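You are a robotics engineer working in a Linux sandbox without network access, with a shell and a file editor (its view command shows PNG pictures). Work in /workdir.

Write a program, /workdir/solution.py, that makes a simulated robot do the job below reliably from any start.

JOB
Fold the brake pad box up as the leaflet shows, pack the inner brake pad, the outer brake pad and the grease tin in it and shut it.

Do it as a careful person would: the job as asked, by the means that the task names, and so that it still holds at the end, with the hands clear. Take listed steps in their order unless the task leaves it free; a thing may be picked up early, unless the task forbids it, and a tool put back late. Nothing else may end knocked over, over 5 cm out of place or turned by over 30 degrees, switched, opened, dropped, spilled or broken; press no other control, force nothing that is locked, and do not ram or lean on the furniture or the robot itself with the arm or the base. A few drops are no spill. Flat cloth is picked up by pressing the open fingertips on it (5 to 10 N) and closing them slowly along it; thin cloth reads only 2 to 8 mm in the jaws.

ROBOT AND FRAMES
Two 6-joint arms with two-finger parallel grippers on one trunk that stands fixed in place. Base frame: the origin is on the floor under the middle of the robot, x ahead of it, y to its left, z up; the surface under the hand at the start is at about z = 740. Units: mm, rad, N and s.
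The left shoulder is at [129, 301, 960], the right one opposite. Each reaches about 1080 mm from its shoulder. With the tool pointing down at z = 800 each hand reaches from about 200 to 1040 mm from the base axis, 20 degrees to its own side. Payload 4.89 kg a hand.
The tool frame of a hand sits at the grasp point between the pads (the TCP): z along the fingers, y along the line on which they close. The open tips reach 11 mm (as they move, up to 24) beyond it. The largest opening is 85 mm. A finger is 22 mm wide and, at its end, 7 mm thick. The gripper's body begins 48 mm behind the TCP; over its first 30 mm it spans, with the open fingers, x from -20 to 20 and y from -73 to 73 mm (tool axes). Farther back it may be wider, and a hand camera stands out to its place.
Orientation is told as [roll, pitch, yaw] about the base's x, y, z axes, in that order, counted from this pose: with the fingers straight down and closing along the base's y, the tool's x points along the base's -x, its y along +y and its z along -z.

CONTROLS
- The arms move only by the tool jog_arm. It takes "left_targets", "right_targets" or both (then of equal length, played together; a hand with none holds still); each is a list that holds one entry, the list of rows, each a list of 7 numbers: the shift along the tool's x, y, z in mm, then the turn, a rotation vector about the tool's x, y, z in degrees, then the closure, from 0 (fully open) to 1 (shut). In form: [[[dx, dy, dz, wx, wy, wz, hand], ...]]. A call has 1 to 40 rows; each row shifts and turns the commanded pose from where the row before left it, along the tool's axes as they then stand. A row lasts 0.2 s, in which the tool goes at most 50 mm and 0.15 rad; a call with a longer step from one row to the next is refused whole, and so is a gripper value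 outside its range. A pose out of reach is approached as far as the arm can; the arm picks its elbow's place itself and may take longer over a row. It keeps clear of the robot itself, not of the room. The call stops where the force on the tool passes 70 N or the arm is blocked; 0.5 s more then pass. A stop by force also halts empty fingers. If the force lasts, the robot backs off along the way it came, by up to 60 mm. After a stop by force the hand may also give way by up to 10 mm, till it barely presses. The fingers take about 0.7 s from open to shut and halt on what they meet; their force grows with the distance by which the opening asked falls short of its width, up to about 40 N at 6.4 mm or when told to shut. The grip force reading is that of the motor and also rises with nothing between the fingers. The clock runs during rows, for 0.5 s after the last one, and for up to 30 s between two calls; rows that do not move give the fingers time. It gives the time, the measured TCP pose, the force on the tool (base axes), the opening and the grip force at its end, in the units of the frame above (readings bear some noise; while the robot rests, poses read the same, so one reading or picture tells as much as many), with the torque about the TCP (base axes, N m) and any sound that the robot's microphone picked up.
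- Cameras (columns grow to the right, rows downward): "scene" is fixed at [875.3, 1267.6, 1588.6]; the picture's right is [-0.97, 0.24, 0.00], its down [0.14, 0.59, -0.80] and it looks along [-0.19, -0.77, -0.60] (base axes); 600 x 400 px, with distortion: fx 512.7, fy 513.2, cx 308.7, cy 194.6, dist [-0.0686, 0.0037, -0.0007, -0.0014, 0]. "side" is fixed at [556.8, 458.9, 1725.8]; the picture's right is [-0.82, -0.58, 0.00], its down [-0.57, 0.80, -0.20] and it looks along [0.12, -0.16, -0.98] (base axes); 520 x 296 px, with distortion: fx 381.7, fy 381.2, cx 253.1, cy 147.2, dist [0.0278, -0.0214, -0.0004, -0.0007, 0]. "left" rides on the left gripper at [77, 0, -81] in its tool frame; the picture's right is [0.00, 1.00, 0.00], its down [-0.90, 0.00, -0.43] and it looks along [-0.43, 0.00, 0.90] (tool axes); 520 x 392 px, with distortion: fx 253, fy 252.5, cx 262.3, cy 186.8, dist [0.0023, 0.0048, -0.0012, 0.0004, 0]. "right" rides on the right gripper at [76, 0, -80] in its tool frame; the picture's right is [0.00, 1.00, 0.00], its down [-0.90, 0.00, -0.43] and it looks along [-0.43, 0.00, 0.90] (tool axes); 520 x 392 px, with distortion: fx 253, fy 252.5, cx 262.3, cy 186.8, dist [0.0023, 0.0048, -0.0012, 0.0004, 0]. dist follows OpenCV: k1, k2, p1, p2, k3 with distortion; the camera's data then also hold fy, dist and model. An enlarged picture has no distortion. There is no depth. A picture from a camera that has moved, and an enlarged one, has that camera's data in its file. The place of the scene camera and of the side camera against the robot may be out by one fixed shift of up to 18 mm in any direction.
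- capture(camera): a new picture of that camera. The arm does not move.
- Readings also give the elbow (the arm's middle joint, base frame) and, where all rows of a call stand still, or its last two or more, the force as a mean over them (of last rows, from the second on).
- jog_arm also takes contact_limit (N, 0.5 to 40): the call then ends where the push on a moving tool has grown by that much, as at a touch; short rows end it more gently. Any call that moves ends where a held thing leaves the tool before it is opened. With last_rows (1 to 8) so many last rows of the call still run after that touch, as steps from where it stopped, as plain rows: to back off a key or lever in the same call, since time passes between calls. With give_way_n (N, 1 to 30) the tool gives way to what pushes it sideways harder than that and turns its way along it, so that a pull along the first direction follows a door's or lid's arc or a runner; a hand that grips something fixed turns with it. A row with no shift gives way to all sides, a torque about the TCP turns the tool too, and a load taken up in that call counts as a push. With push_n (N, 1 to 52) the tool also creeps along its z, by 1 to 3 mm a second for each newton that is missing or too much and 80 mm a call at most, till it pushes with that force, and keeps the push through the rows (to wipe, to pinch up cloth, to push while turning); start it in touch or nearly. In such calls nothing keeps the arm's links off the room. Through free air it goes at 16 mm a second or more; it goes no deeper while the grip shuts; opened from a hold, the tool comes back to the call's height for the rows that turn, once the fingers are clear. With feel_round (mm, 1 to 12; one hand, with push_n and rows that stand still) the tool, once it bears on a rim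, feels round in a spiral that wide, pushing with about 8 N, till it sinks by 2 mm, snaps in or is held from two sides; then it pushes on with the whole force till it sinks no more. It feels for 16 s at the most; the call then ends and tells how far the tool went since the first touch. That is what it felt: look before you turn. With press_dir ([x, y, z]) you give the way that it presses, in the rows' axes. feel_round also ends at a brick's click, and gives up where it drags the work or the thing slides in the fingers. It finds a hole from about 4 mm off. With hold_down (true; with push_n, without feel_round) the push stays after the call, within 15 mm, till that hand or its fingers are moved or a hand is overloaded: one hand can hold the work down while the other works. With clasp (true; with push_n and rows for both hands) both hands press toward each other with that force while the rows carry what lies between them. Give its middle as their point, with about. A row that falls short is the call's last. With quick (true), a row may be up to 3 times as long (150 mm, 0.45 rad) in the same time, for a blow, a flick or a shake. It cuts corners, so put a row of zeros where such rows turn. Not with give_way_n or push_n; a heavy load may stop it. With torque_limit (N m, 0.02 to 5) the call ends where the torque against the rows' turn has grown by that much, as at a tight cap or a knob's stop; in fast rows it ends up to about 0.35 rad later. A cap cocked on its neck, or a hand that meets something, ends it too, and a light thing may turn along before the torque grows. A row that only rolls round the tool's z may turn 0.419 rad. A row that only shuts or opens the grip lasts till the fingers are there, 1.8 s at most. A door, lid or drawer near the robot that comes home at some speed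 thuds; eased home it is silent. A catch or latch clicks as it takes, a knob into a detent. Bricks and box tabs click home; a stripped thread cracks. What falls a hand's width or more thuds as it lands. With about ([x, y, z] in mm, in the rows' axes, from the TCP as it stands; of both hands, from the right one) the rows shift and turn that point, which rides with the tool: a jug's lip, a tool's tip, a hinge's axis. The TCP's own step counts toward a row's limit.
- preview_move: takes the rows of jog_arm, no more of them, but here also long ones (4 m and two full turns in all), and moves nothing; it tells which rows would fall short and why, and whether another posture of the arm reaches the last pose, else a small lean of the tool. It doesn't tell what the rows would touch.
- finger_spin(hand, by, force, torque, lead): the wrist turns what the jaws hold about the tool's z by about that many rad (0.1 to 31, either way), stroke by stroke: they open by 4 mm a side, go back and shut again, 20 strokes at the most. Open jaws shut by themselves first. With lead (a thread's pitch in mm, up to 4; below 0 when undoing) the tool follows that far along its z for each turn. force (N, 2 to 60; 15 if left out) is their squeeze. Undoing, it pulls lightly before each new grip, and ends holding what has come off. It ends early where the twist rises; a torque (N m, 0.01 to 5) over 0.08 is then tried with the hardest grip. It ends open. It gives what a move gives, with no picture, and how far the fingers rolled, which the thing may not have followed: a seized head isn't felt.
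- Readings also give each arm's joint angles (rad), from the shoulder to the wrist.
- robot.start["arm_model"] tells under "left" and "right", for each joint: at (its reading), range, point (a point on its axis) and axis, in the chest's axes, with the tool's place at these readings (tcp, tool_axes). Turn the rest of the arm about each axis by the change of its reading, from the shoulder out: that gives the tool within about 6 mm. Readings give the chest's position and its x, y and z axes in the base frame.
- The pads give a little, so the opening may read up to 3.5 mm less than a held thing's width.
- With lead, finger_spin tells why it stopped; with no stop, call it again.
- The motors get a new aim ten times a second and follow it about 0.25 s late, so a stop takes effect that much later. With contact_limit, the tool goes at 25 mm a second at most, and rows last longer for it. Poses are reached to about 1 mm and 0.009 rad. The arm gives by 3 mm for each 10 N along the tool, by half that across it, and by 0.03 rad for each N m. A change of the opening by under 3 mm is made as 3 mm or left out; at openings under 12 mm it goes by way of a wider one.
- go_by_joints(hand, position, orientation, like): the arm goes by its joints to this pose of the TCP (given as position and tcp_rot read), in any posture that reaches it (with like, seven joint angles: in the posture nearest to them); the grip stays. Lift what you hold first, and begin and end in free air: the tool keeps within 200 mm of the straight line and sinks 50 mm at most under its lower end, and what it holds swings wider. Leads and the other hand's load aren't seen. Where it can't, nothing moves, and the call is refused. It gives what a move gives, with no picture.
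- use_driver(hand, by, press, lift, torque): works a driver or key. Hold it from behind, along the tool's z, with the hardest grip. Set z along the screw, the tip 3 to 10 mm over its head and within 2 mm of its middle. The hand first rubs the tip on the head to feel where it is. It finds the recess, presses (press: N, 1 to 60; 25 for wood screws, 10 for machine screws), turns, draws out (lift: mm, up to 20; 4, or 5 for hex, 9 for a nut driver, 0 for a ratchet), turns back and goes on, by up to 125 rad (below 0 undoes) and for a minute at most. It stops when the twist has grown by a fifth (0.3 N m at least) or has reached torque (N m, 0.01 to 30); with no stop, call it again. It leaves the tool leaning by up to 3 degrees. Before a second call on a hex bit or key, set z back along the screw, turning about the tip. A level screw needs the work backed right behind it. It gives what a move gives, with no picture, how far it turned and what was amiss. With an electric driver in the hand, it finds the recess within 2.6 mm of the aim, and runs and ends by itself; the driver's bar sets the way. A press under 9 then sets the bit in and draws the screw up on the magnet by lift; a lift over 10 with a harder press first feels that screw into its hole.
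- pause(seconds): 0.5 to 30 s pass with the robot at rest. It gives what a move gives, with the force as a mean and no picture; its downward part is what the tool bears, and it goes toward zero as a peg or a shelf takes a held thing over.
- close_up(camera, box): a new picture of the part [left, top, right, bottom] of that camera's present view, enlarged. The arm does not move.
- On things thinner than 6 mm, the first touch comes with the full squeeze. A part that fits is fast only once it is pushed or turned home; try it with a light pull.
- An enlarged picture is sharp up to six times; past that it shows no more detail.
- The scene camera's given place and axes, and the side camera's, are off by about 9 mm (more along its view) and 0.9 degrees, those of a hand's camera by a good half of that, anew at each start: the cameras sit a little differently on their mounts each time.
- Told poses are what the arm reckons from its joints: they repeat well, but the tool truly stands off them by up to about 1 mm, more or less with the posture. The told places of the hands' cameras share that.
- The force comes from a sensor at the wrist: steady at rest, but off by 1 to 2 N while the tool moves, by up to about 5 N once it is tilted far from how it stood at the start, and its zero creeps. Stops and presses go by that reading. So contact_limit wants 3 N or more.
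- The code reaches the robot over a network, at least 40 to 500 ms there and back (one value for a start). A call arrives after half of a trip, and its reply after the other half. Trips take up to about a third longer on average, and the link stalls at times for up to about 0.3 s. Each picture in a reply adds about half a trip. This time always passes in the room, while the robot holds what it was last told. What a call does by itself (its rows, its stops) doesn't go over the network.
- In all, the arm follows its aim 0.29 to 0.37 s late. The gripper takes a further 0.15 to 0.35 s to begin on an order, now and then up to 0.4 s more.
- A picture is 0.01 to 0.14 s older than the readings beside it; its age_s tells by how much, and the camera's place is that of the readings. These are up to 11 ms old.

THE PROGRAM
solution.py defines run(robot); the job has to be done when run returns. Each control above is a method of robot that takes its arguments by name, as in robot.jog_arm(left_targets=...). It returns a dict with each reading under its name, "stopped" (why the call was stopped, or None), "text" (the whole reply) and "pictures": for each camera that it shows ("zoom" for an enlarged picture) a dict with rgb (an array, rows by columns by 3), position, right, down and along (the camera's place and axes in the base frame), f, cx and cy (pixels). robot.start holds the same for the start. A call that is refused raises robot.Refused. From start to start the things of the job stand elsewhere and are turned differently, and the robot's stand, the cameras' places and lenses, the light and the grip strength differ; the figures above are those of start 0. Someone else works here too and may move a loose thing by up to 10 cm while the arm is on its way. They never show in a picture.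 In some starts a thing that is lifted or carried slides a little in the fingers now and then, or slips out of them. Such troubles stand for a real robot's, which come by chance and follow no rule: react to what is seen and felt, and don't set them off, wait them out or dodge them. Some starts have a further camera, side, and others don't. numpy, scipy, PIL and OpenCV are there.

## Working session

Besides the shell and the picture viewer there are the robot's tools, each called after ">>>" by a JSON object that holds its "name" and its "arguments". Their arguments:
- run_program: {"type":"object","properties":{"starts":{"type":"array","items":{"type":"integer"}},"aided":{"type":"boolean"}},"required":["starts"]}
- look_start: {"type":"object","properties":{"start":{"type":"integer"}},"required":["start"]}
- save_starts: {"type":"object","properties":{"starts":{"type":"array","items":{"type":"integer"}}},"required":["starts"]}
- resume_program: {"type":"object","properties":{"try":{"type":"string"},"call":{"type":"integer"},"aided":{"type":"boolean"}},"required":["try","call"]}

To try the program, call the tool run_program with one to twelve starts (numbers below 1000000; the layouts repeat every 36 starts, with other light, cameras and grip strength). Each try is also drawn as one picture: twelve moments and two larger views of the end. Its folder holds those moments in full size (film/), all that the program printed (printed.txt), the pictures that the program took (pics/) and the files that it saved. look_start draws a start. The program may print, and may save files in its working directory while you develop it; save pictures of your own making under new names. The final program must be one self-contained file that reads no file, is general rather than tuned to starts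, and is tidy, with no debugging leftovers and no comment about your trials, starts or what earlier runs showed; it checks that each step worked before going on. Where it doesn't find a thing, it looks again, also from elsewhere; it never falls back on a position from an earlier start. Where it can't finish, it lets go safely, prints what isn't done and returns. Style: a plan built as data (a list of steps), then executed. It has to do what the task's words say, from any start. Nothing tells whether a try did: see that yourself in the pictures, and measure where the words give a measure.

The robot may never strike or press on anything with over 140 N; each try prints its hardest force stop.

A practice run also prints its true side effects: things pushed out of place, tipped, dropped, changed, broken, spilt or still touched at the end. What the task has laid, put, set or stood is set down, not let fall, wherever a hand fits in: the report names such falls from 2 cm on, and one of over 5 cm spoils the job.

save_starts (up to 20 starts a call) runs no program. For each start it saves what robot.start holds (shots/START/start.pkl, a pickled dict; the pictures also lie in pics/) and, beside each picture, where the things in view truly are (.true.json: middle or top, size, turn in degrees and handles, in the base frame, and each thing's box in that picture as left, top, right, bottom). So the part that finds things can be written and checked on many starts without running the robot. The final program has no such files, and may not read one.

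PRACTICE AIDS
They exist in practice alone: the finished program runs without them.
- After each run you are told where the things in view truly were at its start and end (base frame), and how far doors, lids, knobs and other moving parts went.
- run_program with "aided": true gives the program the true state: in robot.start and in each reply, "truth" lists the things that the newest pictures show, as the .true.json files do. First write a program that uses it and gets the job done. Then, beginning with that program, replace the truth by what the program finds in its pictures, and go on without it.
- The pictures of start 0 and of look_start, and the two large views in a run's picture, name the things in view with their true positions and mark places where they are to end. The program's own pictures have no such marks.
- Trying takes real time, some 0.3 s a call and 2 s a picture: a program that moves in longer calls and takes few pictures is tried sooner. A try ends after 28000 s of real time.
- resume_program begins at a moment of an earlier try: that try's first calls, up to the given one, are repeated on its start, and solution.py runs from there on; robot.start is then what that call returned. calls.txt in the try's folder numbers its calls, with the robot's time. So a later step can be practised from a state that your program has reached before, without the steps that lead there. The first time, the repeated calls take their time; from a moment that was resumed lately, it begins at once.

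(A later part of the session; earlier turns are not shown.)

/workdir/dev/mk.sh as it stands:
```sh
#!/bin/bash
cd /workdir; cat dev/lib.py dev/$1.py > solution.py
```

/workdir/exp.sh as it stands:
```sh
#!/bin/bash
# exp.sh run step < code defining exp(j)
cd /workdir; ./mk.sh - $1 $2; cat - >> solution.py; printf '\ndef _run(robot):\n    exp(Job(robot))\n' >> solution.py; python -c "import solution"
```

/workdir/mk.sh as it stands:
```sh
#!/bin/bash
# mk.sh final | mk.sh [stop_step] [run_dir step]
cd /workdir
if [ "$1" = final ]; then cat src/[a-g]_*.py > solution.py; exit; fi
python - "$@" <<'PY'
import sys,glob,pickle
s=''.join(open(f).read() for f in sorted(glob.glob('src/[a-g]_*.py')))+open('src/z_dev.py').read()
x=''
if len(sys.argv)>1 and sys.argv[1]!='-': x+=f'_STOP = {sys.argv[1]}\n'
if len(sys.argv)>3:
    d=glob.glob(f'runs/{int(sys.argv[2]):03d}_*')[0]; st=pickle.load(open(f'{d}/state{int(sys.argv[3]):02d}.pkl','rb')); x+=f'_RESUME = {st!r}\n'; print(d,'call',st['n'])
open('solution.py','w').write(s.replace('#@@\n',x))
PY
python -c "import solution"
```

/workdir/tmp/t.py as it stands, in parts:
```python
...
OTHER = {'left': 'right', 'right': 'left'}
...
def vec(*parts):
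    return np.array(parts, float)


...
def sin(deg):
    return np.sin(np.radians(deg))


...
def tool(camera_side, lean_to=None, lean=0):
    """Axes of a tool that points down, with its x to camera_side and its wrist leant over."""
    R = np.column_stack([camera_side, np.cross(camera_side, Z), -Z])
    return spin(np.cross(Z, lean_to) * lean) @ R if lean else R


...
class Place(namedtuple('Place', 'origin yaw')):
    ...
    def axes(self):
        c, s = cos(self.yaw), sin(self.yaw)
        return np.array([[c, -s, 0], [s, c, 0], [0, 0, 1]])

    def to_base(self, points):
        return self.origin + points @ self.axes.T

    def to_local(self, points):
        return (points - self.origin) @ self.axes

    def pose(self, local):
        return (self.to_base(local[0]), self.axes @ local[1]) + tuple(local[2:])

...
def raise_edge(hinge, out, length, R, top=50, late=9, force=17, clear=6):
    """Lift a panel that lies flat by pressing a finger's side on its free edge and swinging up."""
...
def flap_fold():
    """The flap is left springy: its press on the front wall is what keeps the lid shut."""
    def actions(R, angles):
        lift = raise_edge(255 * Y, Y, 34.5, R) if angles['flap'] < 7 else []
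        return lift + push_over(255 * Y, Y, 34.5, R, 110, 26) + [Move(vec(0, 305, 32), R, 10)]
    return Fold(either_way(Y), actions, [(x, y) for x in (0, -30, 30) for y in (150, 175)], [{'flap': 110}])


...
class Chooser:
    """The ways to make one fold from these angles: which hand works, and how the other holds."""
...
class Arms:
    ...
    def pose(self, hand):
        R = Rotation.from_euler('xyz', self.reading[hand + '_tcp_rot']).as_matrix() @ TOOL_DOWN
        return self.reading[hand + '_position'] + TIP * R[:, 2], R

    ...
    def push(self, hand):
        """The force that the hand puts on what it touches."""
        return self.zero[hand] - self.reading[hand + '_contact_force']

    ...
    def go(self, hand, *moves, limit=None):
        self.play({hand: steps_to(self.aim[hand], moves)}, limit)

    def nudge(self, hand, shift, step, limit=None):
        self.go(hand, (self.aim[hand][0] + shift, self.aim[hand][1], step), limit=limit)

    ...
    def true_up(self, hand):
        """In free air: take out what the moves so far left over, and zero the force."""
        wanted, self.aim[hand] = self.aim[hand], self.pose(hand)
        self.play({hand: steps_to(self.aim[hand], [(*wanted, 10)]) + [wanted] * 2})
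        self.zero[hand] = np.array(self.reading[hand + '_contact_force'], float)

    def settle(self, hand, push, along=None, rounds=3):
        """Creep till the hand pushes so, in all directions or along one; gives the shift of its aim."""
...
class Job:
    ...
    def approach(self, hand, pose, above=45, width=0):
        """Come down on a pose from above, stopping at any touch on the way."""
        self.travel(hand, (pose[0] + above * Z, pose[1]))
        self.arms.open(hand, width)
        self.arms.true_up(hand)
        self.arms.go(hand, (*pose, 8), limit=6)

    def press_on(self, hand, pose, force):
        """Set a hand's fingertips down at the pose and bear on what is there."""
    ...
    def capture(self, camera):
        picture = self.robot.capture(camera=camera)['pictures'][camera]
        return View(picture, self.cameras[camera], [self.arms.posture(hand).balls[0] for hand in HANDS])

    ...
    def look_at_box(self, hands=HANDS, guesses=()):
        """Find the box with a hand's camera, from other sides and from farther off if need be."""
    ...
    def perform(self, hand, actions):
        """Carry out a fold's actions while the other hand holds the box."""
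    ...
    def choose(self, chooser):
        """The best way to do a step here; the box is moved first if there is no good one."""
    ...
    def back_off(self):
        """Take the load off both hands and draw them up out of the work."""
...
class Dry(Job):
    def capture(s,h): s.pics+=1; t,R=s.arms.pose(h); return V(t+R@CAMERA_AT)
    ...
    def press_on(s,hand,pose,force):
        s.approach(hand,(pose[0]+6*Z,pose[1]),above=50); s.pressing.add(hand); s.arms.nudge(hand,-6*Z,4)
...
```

```bash
cd /workdir; grep -v '^\[[0-9 ]*\]      ' runs/053*/log.txt | cut -c1-330
```

```text
[0 0] ===== 0 find the blank and the parts
[4 0] table Place(origin=array([777.9, 161.1, 740. ]), yaw=45.5) leaflet Place(origin=array([891. ,  63.1, 740. ]), yaw=226.0) {'inner brake pad': Place(origin=array([948.9, 359.1, 740. ]), yaw=50.0), 'outer brake pad': Place(origin=array([867.9, 164.1, 740. ]), yaw=90.0), 'grease tin': Place(origin=array([801.9,  89.1, 740. ]),
[4 0] ===== 1 slide the blank within reach
[4 0]   work_place Place(origin=array([533.9,  21.1, 740. ]), yaw=np.float64(352.58932224375906)) cpu 0.8
[4 0] slide ['left'] 15 [593.9 141.1] 353 -> [521.9  -2.9] 353
[20 42] see share 0.98 moved 22.3 box [548.1  34.1] 351.1 err [-5.5 -2.7] -0.9 | 
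[20 42]   work_place Place(origin=array([548.1,  34.1, 740. ]), yaw=np.float64(351.1045939948483)) cpu 0.1
[20 42] ===== 2 learn how the hands' cameras sit
[34 77] see share 0.99 moved 11.2 box [558.4  37.9] 351.0 err [4.1 2.5] -1.0 | 
[34 77] cams {'left': array([-1.4,  4.3,  2.3,  0.3, -0.2,  0.2]), 'right': array([-1.5,  1.9,  9.1, -0.1,  0.5, -0.3])} box [553.9  37.3] 351.4 err [-0.3  1.3] -0.6 | 
[34 77] ===== 3 fold up the left side
[42 93] see share 1.00 moved 0.5 box [553.7  37.7] 351.4 err [-0.4  0.7] -0.6 | 
[55 131] TROUBLE the fold doesn't go home ['run', 'carry_out', 'carry_out', '<lambda>', 'crease', 'perform']
[60 142] see share 1.00 moved 2.7 box [555.6  37.2] 351.0 err [0.4 1.3] -0.0 | ls=3/6 lfe=-0/0? lbe=3/0
[68 161] see share 1.00 moved 0.6 box [555.5  37.7] 350.9 err [-0.8  1.6] -0.1 | ls=6/6 lfe=1/0 lbe=1/0
[91 218] see share 0.96 moved 2.1 box [557.2  38.6] 351.0 err [-0.8  0.5] 0.0 | ls=119/95 lfe=-2/-44 lbe=1/-44
[98 232] see share 0.98 moved 0.7 box [557.7  38.2] 351.0 err [-0.3  0.2] -0.0 | ls=98/95 lfe=-49/-44 lbe=-45/-44
[110 268] see share 0.85 moved 0.6 box [557.6  38.6] 351.1 err [-0.5  0.5] 0.1 | ls=98/96 lfe=-43/-45 lbe=-45/-45
[110 268] ===== 4 fold up the right side
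[117 281] see share 1.00 moved 0.5 box [558.1  38.5] 351.2 err [-0.   0.5] 0.2 | ls=98/96 lfe=-44/-45 lbe=-45/-45
[135 339] see share 0.81 moved 2.5 box [559.4  37.2] 350.8 err [0.2 1.3] -0.2 | ls=98/96 lfe=-46/-45 lbe=-45/-45 rs=96/95 rfe=10/-45 rbe=12/-45
[135 339] ===== 5 fold in the left ears
[143 360] see share 0.92 moved 1.3 box [560.5  37.5] 350.9 err [0.2 1.6] -0.1 | ls=95/96 lfe=-46/-45 lbe=-44/-45 rs=122/95 rfe=-54/-45 rbe=5/-45
[159 412] see share 0.83 moved 1.0 box [559.6  37.3] 350.9 err [-0.6  1.3] -0.1 | ls=95/92 lfe=42/88 lbe=-45/86 rs=96/95 rfe=-44/-44 rbe=11/-45
[167 427] see share 0.87 moved 0.2 box [559.7  37.3] 350.8 err [-0.5  1.2] -0.2 | ls=95/92 lfe=42/88 lbe=10/86 rs=94/95 rfe=-44/-44 rbe=-44/-45
[183 480] see share 0.93 moved 1.1 box [560.2  38. ] 350.9 err [0. 1.] -0.1 | ls=95/92 lfe=87/92 lbe=87/91 rs=96/95 rfe=-44/-44 rbe=-45/-44
[183 480] ===== 6 fold in the right ears
[191 500] see share 0.93 moved 0.7 box [559.7  37.6] 351.0 err [-0.4  0.5] -0.0 | ls=95/92 lfe=87/92 lbe=87/91 rs=96/95 rfe=-45/-44 rbe=-45/-44
[207 560] see share 0.98 moved 2.0 box [561.6  37.2] 351.0 err [0.4 1.3] 0.0 | ls=94/92 lfe=88/92 lbe=88/90 rs=93/92 rfe=87/86 rbe=87/87
[207 560] ===== 7 fold up the front wall and roll it over the ears
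[214 574] see share 0.98 moved 0.7 box [560.9  37.3] 351.0 err [-0.3  1.3] -0.0 | ls=94/92 lfe=88/92 lbe=88/90 rs=93/92 rfe=88/86 rbe=88/87
[228 625] SOUND heard: click, click
[240 652] see share 0.99 moved 1.5 box [562.2  37. ] 350.9 err [0. 1.] -0.1 | fw=90/89 wt=72/89 iw=90/90 ls=95/92 lfe=88/90 lbe=88/90 rs=92/91 rfe=88/90 rbe=88/87
[240 652] ===== 8 fold the lid's left wing
[248 674] see share 0.98 moved 1.2 box [563.   37.4] 351.0 err [0.8 1.6] 0.0 | fw=89/89? wt=68/89? iw=90/90 ls=95/92 lfe=88/90? lbe=88/90 rs=93/91 rfe=88/90 rbe=89/87
[260 712] TROUBLE the fold doesn't go home ['run', 'carry_out', 'carry_out', '<lambda>', 'crease', 'perform']
[265 723] see share 0.99 moved 1.5 box [561.8  37.2] 350.8 err [-0.4  1.2] -0.2 | fw=90/89 wt=67/89 iw=90/90 ls=95/92 lfe=88/90 lbe=89/90 lw=0/1? rs=92/91 rfe=88/90 rbe=89/87
[272 735] see share 0.97 moved 1.1 box [562.6  37.6] 350.9 err [0.3 1.7] -0.1 | fw=89/89? wt=65/89? iw=90/90 ls=95/92 lfe=88/90? lbe=89/90 lw=3/1 rs=92/91 rfe=88/90 rbe=89/87
[290 789] see share 0.99 moved 1.2 box [561.6  37.8] 350.8 err [-0.5  0.7] -0.2 | fw=90/89 wt=64/89 iw=90/90 ls=95/92 lfe=88/90 lbe=89/90 lw=94/90 rs=92/91 rfe=88/90 rbe=89/87
[290 789] ===== 9 fold the lid's right wing
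[298 806] see share 0.99 moved 0.8 box [561.4  37.4] 350.6 err [-0.7  0.3] -0.4 | fw=92/89? wt=63/89? iw=90/90 ls=95/92 lfe=88/90 lbe=89/90 lw=94/90 rs=91/91 rfe=85/90? rbe=89/87
[317 862] see share 0.99 moved 2.6 box [563.2  38.9] 350.7 err [-1.   0.8] -0.3 | fw=91/89 wt=62/89 iw=90/90 ls=93/92 lfe=88/90? lbe=89/90 lw=93/90? rs=92/91 rfe=82/90 rbe=90/87 rw=90/88
[317 862] ===== 10 fold the lid's flap
[324 878] see share 1.00 moved 1.1 box [563.7  38.6] 350.5 err [-0.4  0.5] -0.5 | fw=92/89? wt=62/89 iw=90/90 ls=96/92 lfe=88/90? lbe=89/90 lw=93/90 rs=91/91 rfe=82/90? rbe=90/87 rw=87/88
[340 921] see share 0.99 moved 3.2 box [565.1  41.1] 350.6 err [-1.  1.] -0.4 | fw=90/89 wt=61/89 iw=90/90 flap=-1/0? ls=95/92 lfe=88/90 lbe=89/90 lw=94/90 rs=92/91 rfe=82/90 rbe=90/87 rw=90/88?
[348 935] see share 0.99 moved 1.9 box [565.3  39.6] 350.5 err [-0.6 -0.5] -0.5 | fw=94/89? wt=61/89 iw=90/90 flap=4/0 ls=96/92 lfe=88/90? lbe=89/90 lw=94/90 rs=92/91 rfe=83/90? rbe=90/87 rw=87/88
[365 979] see share 0.99 moved 3.4 box [567.2  42. ] 350.6 err [-0.9  0.9] -0.4 | fw=90/89 wt=60/89 iw=90/90 flap=-0/1? ls=95/92 lfe=81/90 lbe=90/90 lw=94/90 rs=92/91 rfe=82/90 rbe=90/87 rw=90/88?
[373 994] see share 1.00 moved 1.9 box [567.2  40.4] 350.4 err [-0.7 -0.7] -0.6 | fw=93/89? wt=60/89 iw=90/90 flap=5/1 ls=96/92 lfe=81/90? lbe=90/90 lw=94/90 rs=92/91 rfe=83/90? rbe=90/87 rw=87/88
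[388 1036] see share 0.99 moved 4.0 box [568.8  43.7] 350.6 err [-0.4  1.6] -0.4 | fw=90/89 wt=59/89 iw=90/90 flap=53/47? ls=95/92 lfe=81/90 lbe=90/90 lw=94/90 rs=92/91 rfe=82/90 rbe=91/87 rw=90/88?
[388 1036] ===== 11 crease the lid
[396 1053] see share 1.00 moved 1.2 box [569.4  43. ] 350.7 err [-0.6 -0. ] -0.3 | fw=91/89 wt=59/89 iw=90/90 flap=49/47? ls=93/92 lfe=81/90 lbe=90/90 lw=93/90? rs=94/91 rfe=82/90 rbe=91/87 rw=90/88?
[412 1096] see share 0.98 moved 2.0 box [570.6  44.5] 350.8 err [-1.7  1.3] -0.2 | fw=90/89 wt=58/89 iw=90/90 lid=15/16 flap=52/48? ls=93/92 lfe=90/90? lbe=90/90 lw=93/90? rs=92/91 rfe=82/90 rbe=91/87 rw=90/88
[412 1096] ===== 12 raise the back wall
[420 1116] see share 0.97 moved 1.2 box [571.4  44.9] 350.9 err [-0.9  1.8] -0.1 | fw=90/89 wt=58/89 iw=90/90 lid=15/16 flap=51/48? ls=94/92 lfe=90/90 lbe=90/90 lw=91/90? rs=97/91 rfe=86/90 rbe=90/87 rw=91/88?
[435 1160] see share 0.98 moved 2.4 box [572.1  43.3] 350.6 err [0.1 0.3] -0.4 | fw=90/89 wt=57/89 iw=90/90 bw=24/31 lid=26/19 flap=48/48 ls=95/92? lfe=90/90? lbe=90/90? lw=92/90 rs=91/91 rfe=83/90 rbe=90/87 rw=89/88
[435 1160] ===== 13 pack the inner brake pad
[437 1164]   sight_thing [949.9 354.1 740. ] 51.0 score 0.86 from [948.9 353.1 740. ] 50.0
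[438 1164]   label ('inner brake pad', np.float32(0.57771635))
[438 1164] thing inner brake pad [949.9 354.1 740. ] 51.0 err [-1.1  1.1] 0.0
[447 1188] see share 0.88 moved 2.7 box [569.8  42.6] 350.5 err [-2.1 -0.7] -0.5 | fw=91/89 wt=46/89 iw=87/90 bw=28/31 lid=23/19 flap=45/48? ls=96/92? lfe=90/90 lbe=90/90? lw=96/90? rs=110/91 rfe=81/90 rbe=90/87 rw=89/88
[449 1190]   sight_thing [736.3   6.  771.6] 101.0 score 0.33 from [726.3  -2.  771.6] 81.0
[456 1205] TROUBLE an arm fell short of its aim ['carry_out', '<lambda>', 'pack', 'go', 'play']
[457 1206] TROUBLE the left arm has no free way ['recover', 'look_at_box', 'go_look', 'rest', 'travel', 'follow']
[457 1206] TROUBLE the left arm has no free way ['look_at_thing', 'go_look', 'rest', 'travel', 'follow']
[458 1208] TROUBLE the left arm has no free way ['recover', 'look_at_box', 'go_look', 'rest', 'travel', 'follow']
[458 1208] TROUBLE the left arm has no free way ['look_at_thing', 'go_look', 'rest', 'travel', 'follow']
[459 1211] TROUBLE the left arm has no free way ['recover', 'look_at_box', 'go_look', 'rest', 'travel', 'follow']
[459 1211] TROUBLE the left arm has no free way ['look_at_thing', 'go_look', 'rest', 'travel', 'follow']
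[460 1213] TROUBLE the left arm has no free way ['recover', 'look_at_box', 'go_look', 'rest', 'travel', 'follow']
[460 1213] TROUBLE the left arm has no free way ['look_at_thing', 'go_look', 'rest', 'travel', 'follow']
[461 1215] TROUBLE the left arm has no free way ['recover', 'look_at_box', 'go_look', 'rest', 'travel', 'follow']
[462 1217] TROUBLE the left arm has no free way ['run', 'run', 'leave', 'rest', 'travel', 'follow']
[462 1217] END cpu 37
```

View /workdir/runs/053_start4/film.png

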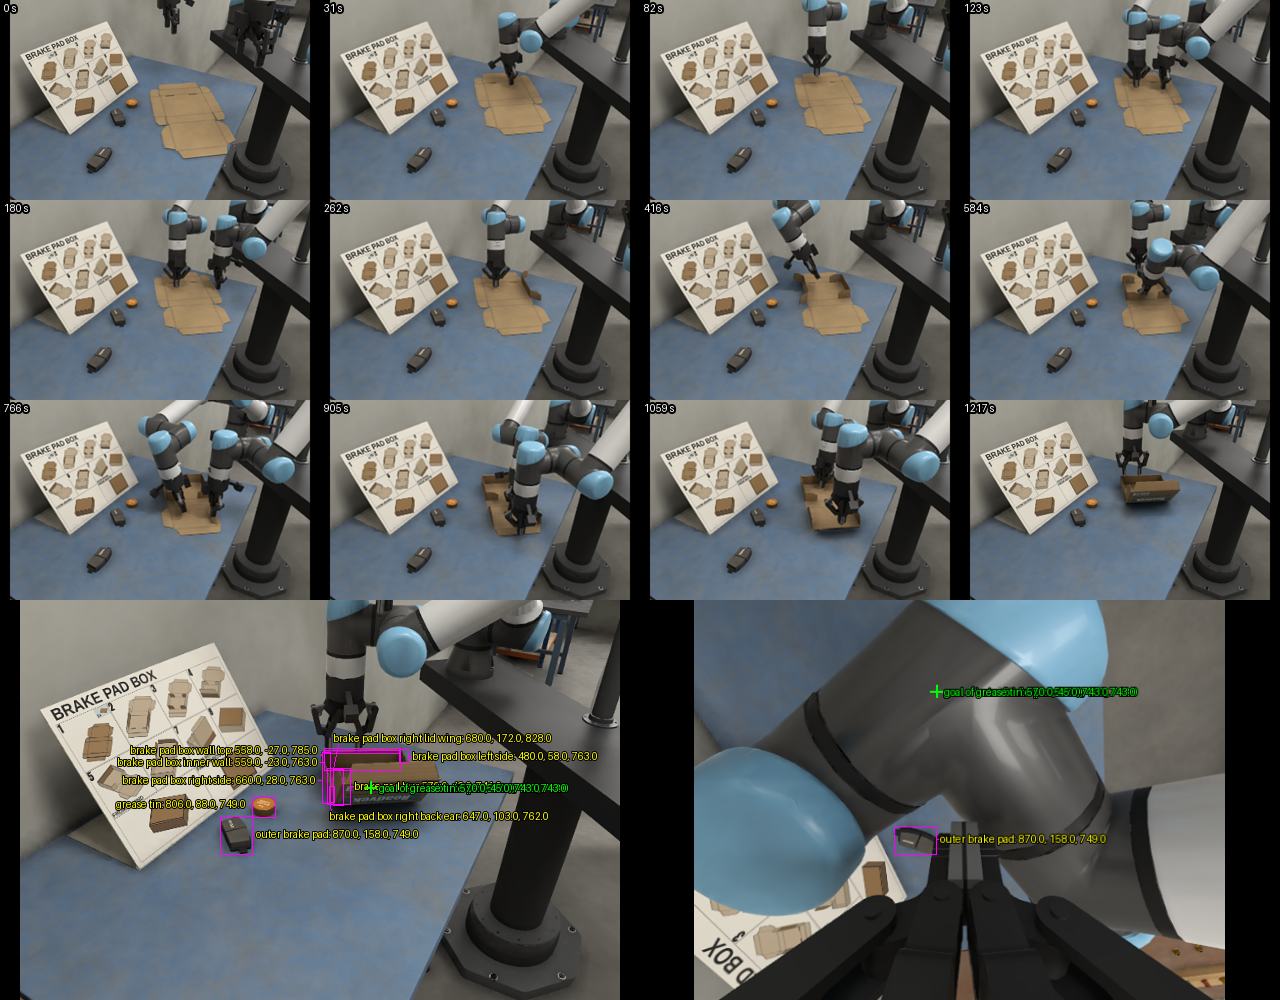

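```bash
cd /workdir; f(){ awk -v a=$1 -v b=$2 '{n=substr($1,2)+0} n>=a&&n<=b' runs/053*/log.txt | grep 'tip' | sed 's/  */ /g; s/\[ /[/g'; echo; }; f 44 55; f 70 83; f 250 260; f 326 336; f 375 385; f 450 457
```

```text
[44 96] left 3 tip [-151. -0.2 56.9] aim [-151.5 0. 57. ] push [0.2 -0.1 0.2] other [2.1 1.4 -13.8] w 0
[45 99] left 6 tip [-151.4 -0.1 12.4] aim [-151.5 0. 12. ] push [0.2 0.3 -0.1] other [2.2 1.6 -13.9] w 0
[46 101] right 5 tip [40.7 -24.6 4.2] aim [32. -28.2 -19.9] push [-10.6 -2.3 -46.8] other [-0.2 0.5 -0.3] w 0
[47 102] right 1 tip [40.7 -24.7 4.2] aim [34.8 -27.4 -17.8] push [-4.7 -1.4 -45.3] other [-0.3 0.2 0.2] w 0
[48 103] left 4 tip [-152.8 0.2 -0.6] aim [-152.1 0.2 -1.6] push [0.9 0.1 -2.2] other [-4.7 -1.6 -45. ] w 0
[49 104] left 1 tip [-152.6 0.1 -0.6] aim [-152.1 0.2 -2.4] push [0.9 0.2 -2.4] other [-4.7 -1.4 -45.2] w 0
[50 105] left 1 tip [-152.7 0.1 -0.6] aim [-152.1 0.2 -3. ] push [-0.2 -0.3 -5. ] other [-4.7 -1.3 -45. ] w 0
[51 108] left 7 tip [-144.7 0.5 -0.5] aim [-138.6 0.2 -0.8] push [16.5 0.5 -4.1] other [-5.2 -1.4 -44.6] w 0
[53 123] left 70 tip [-73.8 0.6 3.4] aim [-72.8 1.4 2.9] push [0.5 0.9 -0.5] other [-7.6 -0.6 -44.4] w 0
[54 124] left 3 tip [-73.4 0.1 2.1] aim [-72.8 1.4 -7.1] push [5.1 -2.4 -21.8] other [-8.3 -1.3 -43.7] w 0

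[70 165] left 3 tip [-151.2 -0.3 56.9] aim [-151.5 0. 57. ] push [0.2 -0.2 -0.5] other [3. 1.4 -16.1] w 0
[71 167] left 6 tip [-151.5 -0.8 12.1] aim [-151.5 0. 12. ] push [0.1 0. 0.1] other [2.8 1.7 -16.4] w 0
[72 169] right 5 tip [39.5 -24. 4.3] aim [32. -28. -18.1] push [-9.3 -3.6 -46.5] other [0. -0.3 -0.1] w 0
[73 170] right 1 tip [39.5 -23.9 4.3] aim [34.1 -26.6 -16.2] push [-7.6 -2.1 -43.2] other [0. 0.4 0.3] w 0
[74 171] right 1 tip [39.5 -23.9 4.3] aim [34.9 -26.1 -16.5] push [-4.3 0.7 -43.9] other [0.1 -0.2 0.3] w 0
[75 173] left 4 tip [-153. -0.2 -0.6] aim [-152.1 0.2 -1.6] push [0. 0.6 -1.4] other [-4. 0.8 -44. ] w 0
[76 174] left 1 tip [-152.9 -0.1 -0.7] aim [-152.1 0.2 -2.7] push [1.8 -0.3 -5.2] other [-4.4 0.5 -44.2] w 0
[77 175] left 1 tip [-152.9 -0.1 -0.7] aim [-152.1 0.2 -2.2] push [1.9 -0.4 -5.3] other [-4.4 0.6 -44. ] w 0
[78 176] left 1 tip [-152.9 -0.1 -0.6] aim [-152.1 0.2 -1.7] push [1. -0. -3.2] other [-4.2 0.8 -44.1] w 0
[79 178] left 7 tip [-144.8 0. -0.2] aim [-138.6 0.2 0.5] push [15.2 0.6 -0.1] other [-4.7 0.6 -43.5] w 0
[80 179] left 1 tip [-144.7 0.1 -0.2] aim [-137.8 0.2 0.5] push [18.7 -0. -0.9] other [-5.2 0.5 -43.5] w 0
[81 180] left 1 tip [-144.6 0.2 -0.1] aim [-138.6 0.2 0.5] push [15.8 0.5 -0.2] other [-5.1 0.3 -43.3] w 0
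[83 196] left 70 tip [-72.1 -0.9 13.9] aim [-72.8 1.4 4.3] push [0.8 2.9 -17.4] other [-5. 0.3 -44.1] w 0

[250 678] left 3 tip [-138.4 200.4 57.3] aim [-138.7 200. 57. ] push [-0.4 -1.6 0.9] other [1.7 3.3 -16.5] w 0
[251 681] left 6 tip [-138.7 200. 12.6] aim [-138.7 200. 12. ] push [0.5 0.4 -0.3] other [1.6 3.2 -16.9] w 0
[252 682] right 5 tip [30. 159.6 5.7] aim [22.5 155.2 -20. ] push [-6.4 -2. -47.2] other [0.2 0.2 -0.3] w 0
[253 683] right 1 tip [30. 159.6 5.7] aim [23.4 156.2 -18.2] push [-5.5 -1.5 -43.9] other [0.2 0. -0.4] w 0
[254 685] left 4 tip [-139.8 200.9 -0.5] aim [-139.3 199.9 -1.5] push [2.4 0.1 -4.6] other [-5.9 -1.8 -43. ] w 0
[255 687] left 7 tip [-133.5 200.4 -0.4] aim [-125.9 200.5 0.7] push [21.9 0.7 -2.4] other [-6. -1.8 -43.1] w 0
[256 688] left 1 tip [-133.4 200.4 -0.4] aim [-128.1 200.5 0.7] push [16.7 -1. -0.4] other [-6.2 -1.7 -43.2] w 0
[258 704] left 71 tip [-71.8 200.6 2.3] aim [-71.4 199.8 1.2] push [0.1 -0.6 -2.5] other [-5.3 -1.1 -43.7] w 0
[259 705] left 2 tip [-71.8 200.7 2. ] aim [-71.4 199.8 -3.4] push [4.9 -1.3 -15.1] other [-5.8 -1.9 -42.8] w 0

[326 885] left 3 tip [-0.5 306.6 57. ] aim [-0. 306.5 57. ] push [-0.1 -0.3 -0.3] other [2.3 2.8 -17. ] w 0
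[327 888] left 6 tip [-0.2 307.2 12. ] aim [-0. 306.5 12. ] push [0.4 -0.1 0.2] other [2.4 2.5 -17.2] w 0
[328 890] right 5 tip [3.9 155.3 1.9] aim [-1.6 151.9 -24.6] push [-3. 0.9 -47.4] other [0.6 -0.2 0.4] w 0
[329 890] right 1 tip [4. 155.2 2. ] aim [-0.1 153.7 -21.9] push [-0.5 5.2 -43.2] other [0.4 0.3 0.2] w 0
[330 892] left 4 tip [-1.2 307.1 -0.6] aim [-0.7 306.3 -1.8] push [0. -0.1 -2. ] other [-0.6 5.2 -43.2] w 0
[331 893] left 1 tip [-1.6 306.9 -0.6] aim [-0.7 306.3 -2.7] push [-0.3 -0.5 -4. ] other [-0.5 5.2 -43.3] w 0
[332 895] left 7 tip [-1.1 300.9 -0.3] aim [-1.5 293.3 -3.9] push [-1.7 -20.9 -4.4] other [-0.5 5.8 -43.4] w 0
[333 896] left 1 tip [-1.1 300.9 -0.4] aim [-1.5 294.9 -3.9] push [-1.3 -15.9 -4.5] other [-0.3 5.5 -43.5] w 0
[335 910] left 59 tip [-0.6 307. 32. ] aim [-0. 306.6 31.1] push [0.4 0.9 0.5] other [-0.2 5.4 -43.7] w 0

[375 1001] left 3 tip [0.4 305.4 56.4] aim [0. 306.5 57. ] push [0.1 0.1 0.4] other [2. 2.5 -13.9] w 0
[376 1004] left 6 tip [0.2 305.5 11.6] aim [0. 306.5 12. ] push [-0.2 -0.1 -0.9] other [2. 2.5 -14. ] w 0
[377 1006] right 6 tip [4.6 156.5 1.9] aim [-1.3 152.7 -24.9] push [-5.4 1.2 -47.2] other [-0.2 -0.1 -0.7] w 0
[378 1007] right 2 tip [4.5 156.6 1.9] aim [1.4 154.1 -22.1] push [1. 3. -45.2] other [-0.4 -0.2 -0.9] w 0
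[379 1008] left 4 tip [-1. 305.2 -0.5] aim [-0.7 306.3 -1.8] push [1.6 -0. -3.5] other [1. 2.9 -44.9] w 0
[380 1010] left 7 tip [-0.7 302. -0.3] aim [-1.5 293.3 -3. ] push [-1.2 -26.9 -4.2] other [1.2 4.2 -45.7] w 0
[381 1012] left 2 tip [-0.7 301.9 -0.4] aim [-1.5 297.3 -3. ] push [-0.2 -15.8 -4.8] other [1.2 4.2 -45.4] w 0
[383 1025] left 59 tip [-1. 308.6 32.5] aim [0. 309. 32.] push [-0.4 0.1 -0.3] other [0.9 3.3 -45. ] w 0
[385 1032] right 7 tip [6.3 158.3 3.3] aim [6.8 159.2 4.6] push [0.2 -0.1 0.6] other [-0.4 0.1 0.5] w 0

[450 1194] left 11 tip [-49.5 2.1 53.6] aim [-49. 3. 53.] push [-0.2 0.2 -1. ] other [0. 0. -0.2] w 45
[451 1195] left 3 tip [-48.9 2.9 52.9] aim [-49. 3. 53.] push [-0.1 -0.2 -0.7] other [0.1 -0.1 -0.2] w 45
[452 1198] left 6 tip [-49.4 2.9 7.6] aim [-49. 3. 8.] push [0.2 0.6 -0.6] other [-0.3 -0.2 -0.1] w 45
[453 1199] left 3 tip [-48.6 2.6 2.6] aim [-49. 3. 1.] push [-0.5 0.6 -5.3] other [0.1 -0.4 -0.4] w 45
[454 1201] left 1 tip [-48.8 2.7 2.7] aim [-49. 3. 1.] push [-0. 0.1 -3.1] other [-0.4 -0.2 -0.4] w 51
[455 1203] left 6 tip [-48.8 2.8 71.3] aim [-49. 3. 71.] push [0.2 0.1 -2.6] other [-0.2 -0.2 -0.5] w 52
[457 1206] left 2 tip [53.3 -8. 75.5] aim [53.4 -8.1 85. ] push [0.2 -0.3 -2.7] other [-0.2 -0.3 -0.1] w 52
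```

```bash
cd /workdir; sed -n 264,272p dev/lib.py; sed -n 330,348p dev/lib.py
```

```text
def lift2(b,h,H,out,L,R,pre=7,end=2.5,top=45,half=11):
    P=lambda r,z: b.at(H+out*(r+half)+Z*z,R)
    b.travel(h,P(L+6,12))
    b.go(h,P(L+6,-2)+(4,),P(L+1,-2)+(2,),P(L-pre,-5)+(2,),P(L-pre,-5)); b.log('pre',h)
    way=[P(L-pre,-1)+(1,)]
    for t in np.arange(2,top+.1,2):
        s_,c_=sc(t); k=np.interp(t,[8,28],[pre,end]); way.append(P((L-k)*c_,-1+(L-1.3*k)*s_))
    b.go(h,*way); b.log('lifted',h); b.fa()
    b.go(h,P(L+8,-1+(L-k*1.3)*s_)+(8,))
def comp(h,p,R,at=24,kp=(2000,2000,2000,500,500,500)):
    k={n:v[0] for n,v in ik(h,p,R).items()}; z=R[:,2]; T=p+z*at
    J=np.array([np.cross(a,T-o) for a,o in ((Z,k['B']),(k['n'],k['B']),(k['n'],k['E']),(k['n'],k['P']),(k['a'],k['W']),(z,k['W']))]).T
    return J@np.diag(1e-3/np.array(kp))@J.T+(.15+.03e-3*at*at)*(np.eye(3)-np.outer(z,z))+.3*np.outer(z,z)
def setforce(b,h,F,n=2):
    for i in range(n):
        p,R=b.cmd[h]; b.go(h,(p+.85*comp(h,p,R)@(b.force(h)-b.Rb@A(*F)),None),step=4)
def hold(b,h,tip,R,F):
    b.travel(h,b.at(A(*tip)+Z*10,R)); b.go(h,b.at(A(*tip)-Z*1.5,R),step=4); b.log('touch',h)
    setforce(b,h,(0,0,F[2]),1); b.log('h1',h); setforce(b,h,F,1); b.log('hold',h)
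def unhold(b,h):
    setforce(b,h,(0,0,3),1); b.log('unhold',h)
def crease(b,h,H,out,L,dwell=6,press=6):
    R=down(out)
    lift(b,h,H,out,L,R,pre=7); b.fa(LID)
    push(b,h,H,out,L,R,10,150,r=L-9); b.log('over',h); b.fa(LID)
    b.go(h,b.at(H-out*(L-14)+Z*14,R),b.at(H-out*(L-14)+Z*(6-press),R),step=3); b.log('flat',h); b.fa(LID)
    b.r.pause(seconds=dwell)
    b.go(h,b.at(H-out*(L-14)+Z*14,R),b.at(H+out*0+Z*30,R),b.at(H+out*25+Z*40,R),step=8); b.fa(LID)
```

```bash
cd /workdir; ./exp.sh 53 10 <<'EOF'
def ang(j,n):
    for c in ('side','scene','left','right'):
        j.robot.capture(camera=c)
        if n in j.robot.fresh: return j.robot.truth[n]['now']
def exp(j):
    a,room=j.arms,j.room
    hand,actions,hold=j.choose(Chooser(flap_fold(),room.angles)); j.press_on(OTHER[hand],room.box.pose(hold),15); j.look_at_box([hand])
    R=actions[0].R
    for top in (2,4,6,8,12,16,24):
        j.perform(hand,raise_edge(255*Y,Y,34.5,R,top=top)[:-1]); t=room.box.to_local(a.pose(hand)[0])
        print(top,'tip',t,'want z',round(34.5*sin(top),1),'push',a.push(hand)@room.box.axes,'angle',ang(j,'flap'))
        a.nudge(hand,room.box.axes@vec(0,16,0),8); a.nudge(hand,45*Z,15)
    j.back_off()
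EOF
```

```text
runs/053_start4 call 317
```

>>> {"name": "resume_program", "arguments": {"try": "053_start4", "call": 317, "aided": true}}

```text
start 4: the program ran to its end; ended at 1001 s after 86 calls; force stops 0; side effects: none; picture: runs/054_start4/film.png
truly, at the start (base frame, mm): brake pad box middle [597.0, 137.0, 741.0], turned -7.0 degrees; inner brake pad middle [951.0, 353.0, 749.0], turned 51.0 degrees; brake pad box inside top [597.0, 138.0, 743.0], turned -7.0 degrees; outer brake pad middle [870.0, 158.0, 749.0], turned 98.0 degrees; grease tin middle [806.0, 88.0, 749.0], turned 138.0 degrees; brake pad box inner wall middle [578.0, -7.0, 741.0], turned to 0.0 degrees (shut 90.0, open 0.0); brake pad box wall top middle [581.0, 17.0, 741.0], turned to -0.0 degrees (shut 90.0, open 0.0); brake pad box front wall middle [585.0, 42.0, 741.0], turned to -0.0 degrees (shut 90.0, open 0.0); brake pad box right front ear middle [696.0, 25.0, 741.0], turned to -0.0 degrees (shut 90.0, open 0.0); brake pad box left lid wing middle [519.0, 338.0, 741.0], turned to 0.0 degrees (shut 90.0, open 0.0); brake pad box left front ear middle [472.0, 54.0, 741.0], turned to -0.0 degrees (shut 90.0, open 0.0); brake pad box lid flap middle [632.0, 407.0, 741.0], turned to 0.0 degrees (shut 90.0, open 0.0); brake pad box lid middle [621.0, 321.0, 741.0], turned to 0.0 degrees (shut 90.0, open 0.0); brake pad box right side middle [709.0, 122.0, 741.0], turned to 0.0 degrees (shut 90.0, open 0.0); brake pad box left back ear middle [497.0, 246.0, 741.0], turned to 0.0 degrees (shut 90.0, open 0.0); brake pad box back wall middle [609.0, 232.0, 741.0], turned to -0.0 degrees (shut 90.0, open 0.0)
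truly, at the end (base frame, mm): brake pad box middle [564.0, 38.0, 742.0], turned -9.0 degrees; inner brake pad middle [951.0, 353.0, 749.0], turned 51.0 degrees; brake pad box inside top [564.0, 40.0, 743.0], turned -9.0 degrees; outer brake pad middle [870.0, 158.0, 749.0], turned 98.0 degrees; grease tin middle [806.0, 88.0, 749.0], turned 138.0 degrees; brake pad box lid middle [593.0, 222.0, 741.0], turned to 0.1 degrees (shut 90.0, open 0.0); brake pad box lid flap middle [607.0, 307.0, 742.0], turned to 0.1 degrees (shut 90.0, open 0.0); brake pad box back wall middle [579.0, 133.0, 742.0], turned to -0.1 degrees (shut 90.0, open 0.0); brake pad box right lid wing middle [680.0, 211.0, 758.0], turned to 88.3 degrees (shut 90.0, open 0.0); brake pad box left lid wing middle [508.0, 239.0, 758.0], turned to 90.1 degrees (shut 90.0, open 0.0); brake pad box right back ear middle [641.0, 99.0, 763.0], turned to 86.6 degrees (shut 90.0, open 0.0); brake pad box left back ear middle [509.0, 118.0, 762.0], turned to 90.2 degrees (shut 90.0, open 0.0); brake pad box right side middle [654.0, 24.0, 763.0], turned to 91.0 degrees (shut 90.0, open 0.0); brake pad box left side middle [474.0, 52.0, 763.0], turned to 91.6 degrees (shut 90.0, open 0.0); brake pad box wall top middle [553.0, -32.0, 785.0], turned to 89.2 degrees (shut 90.0, open 0.0); brake pad box inner wall middle [553.0, -28.0, 763.0], turned to 89.9 degrees (shut 90.0, open 0.0)
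truly, parts that move: brake pad box inner wall turns from 90 (shut) to 0 (open) degrees: 0 at the start, 0 to 99.2 on the way, 89.9 at the end; brake pad box wall top turns from 90 (shut) to 0 (open) degrees: -0 at the start, -0 to 98.3 on the way, 89.2 at the end; brake pad box front wall turns from 90 (shut) to 0 (open) degrees: -0 at the start, -0.1 to 90.5 on the way, 89.3 at the end; brake pad box right front ear turns from 90 (shut) to 0 (open) degrees: -0 at the start, -78.9 to 155.6 on the way, 89.6 at the end; brake pad box left lid wing turns from 90 (shut) to 0 (open) degrees: 0 at the start, 0 to 172 on the way, 90.1 at the end; brake pad box left front ear turns from 90 (shut) to 0 (open) degrees: -0 at the start, -78.9 to 159.1 on the way, 89.6 at the end; brake pad box lid flap turns from 90 (shut) to 0 (open) degrees: 0 at the start, 0 to 12.3 on the way, 0.1 at the end; brake pad box lid turns from 90 (shut) to 0 (open) degrees: 0 at the start, -0.2 to 0.3 on the way, 0.1 at the end
2 tip [ -0.9 301.3  -0.2] want z 1.2 push [ -1.9 -15.6  -0.9] angle 0.4
4 tip [ -0.3 301.1   0.4] want z 2.4 push [ -2.3 -16.1  -0.2] angle 1.9
6 tip [ -0.1 301.1   1.3] want z 3.6 push [ -3.2 -15.9   0.2] angle 4.6
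8 tip [ -0.3 301.1   2.5] want z 4.8 push [ -3.1 -16.2   0.2] angle 6.4
12 tip [ -1.1 300.8   3.6] want z 7.2 push [ -3.9 -14.3   0.7] angle 7.5
16 tip [ -1.2 300.4   6.4] want z 9.5 push [ -3.4 -13.9   1.1] angle 12.3
24 tip [ -1.7 294.7   9.8] want z 14.0 push [-0.3 -0.4  0. ] angle 0.1
```

```bash
cd /workdir; ./exp.sh 53 10 <<'EOF'
def ang(j,n):
    for c in ('side','scene','left','right'):
        j.robot.capture(camera=c)
        if n in j.robot.fresh: return j.robot.truth[n]['now']
def exp(j):
    a,room=j.arms,j.room
    hand,actions,hold=j.choose(Chooser(flap_fold(),room.angles)); j.press_on(OTHER[hand],room.box.pose(hold),15); j.look_at_box([hand])
    R=actions[0].R; B=room.box; out=B.axes@Y; Rb=B.axes@R
    j.approach(hand,B.pose((vec(0,308,12),R))); a.settle(OTHER[hand],B.axes@(5*Y-45*Z))
    for f,step,lean in ((17,1.2,0),(17,4,0),(17,8,0),(9,1.2,0),(9,4,0),(25,1.2,0),(25,4,0),(17,.5,0),(17,2,-1.5),(17,2,1.5)):
        res=[]; Rb=B.axes@tool(R[:,0],Y,lean)
        for k in range(7):
            a.go(hand,(B.to_base(vec(0,308,10)),Rb,8)); a.true_up(hand); a.go(hand,(B.to_base(vec(0,308,-1.5)),Rb,4)); a.settle(hand,-4*Z,Z)
            a.nudge(hand,-8*out,3); a.settle(hand,-f*out-4*Z); t0=B.to_local(a.pose(hand)[0])
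            a.nudge(hand,9*Z,step); t=B.to_local(a.pose(hand)[0]); p=-a.push(hand)@out; an=ang(j,'flap')
            res.append(f'{34.5*sin(an)-(t[2]-t0[2]):.1f}/{t[2]-t0[2]:.0f}' if p>f/3 else f'X{an:.0f}')
            a.go(hand,(B.to_base(vec(0,308,10)),Rb,8))
            if ang(j,'flap')>1.2:
                a.go(hand,(B.to_base(vec(0,308,25)),Rb,8),(B.to_base(vec(0,285,25)),Rb,8),(B.to_base(vec(0,285,2)),Rb,5),(B.to_base(vec(0,285,15)),Rb,8),(B.to_base(vec(0,308,15)),Rb,8))
        print(f,step,lean,*res,t0)
    j.back_off()
EOF
```

```text
runs/053_start4 call 317
```

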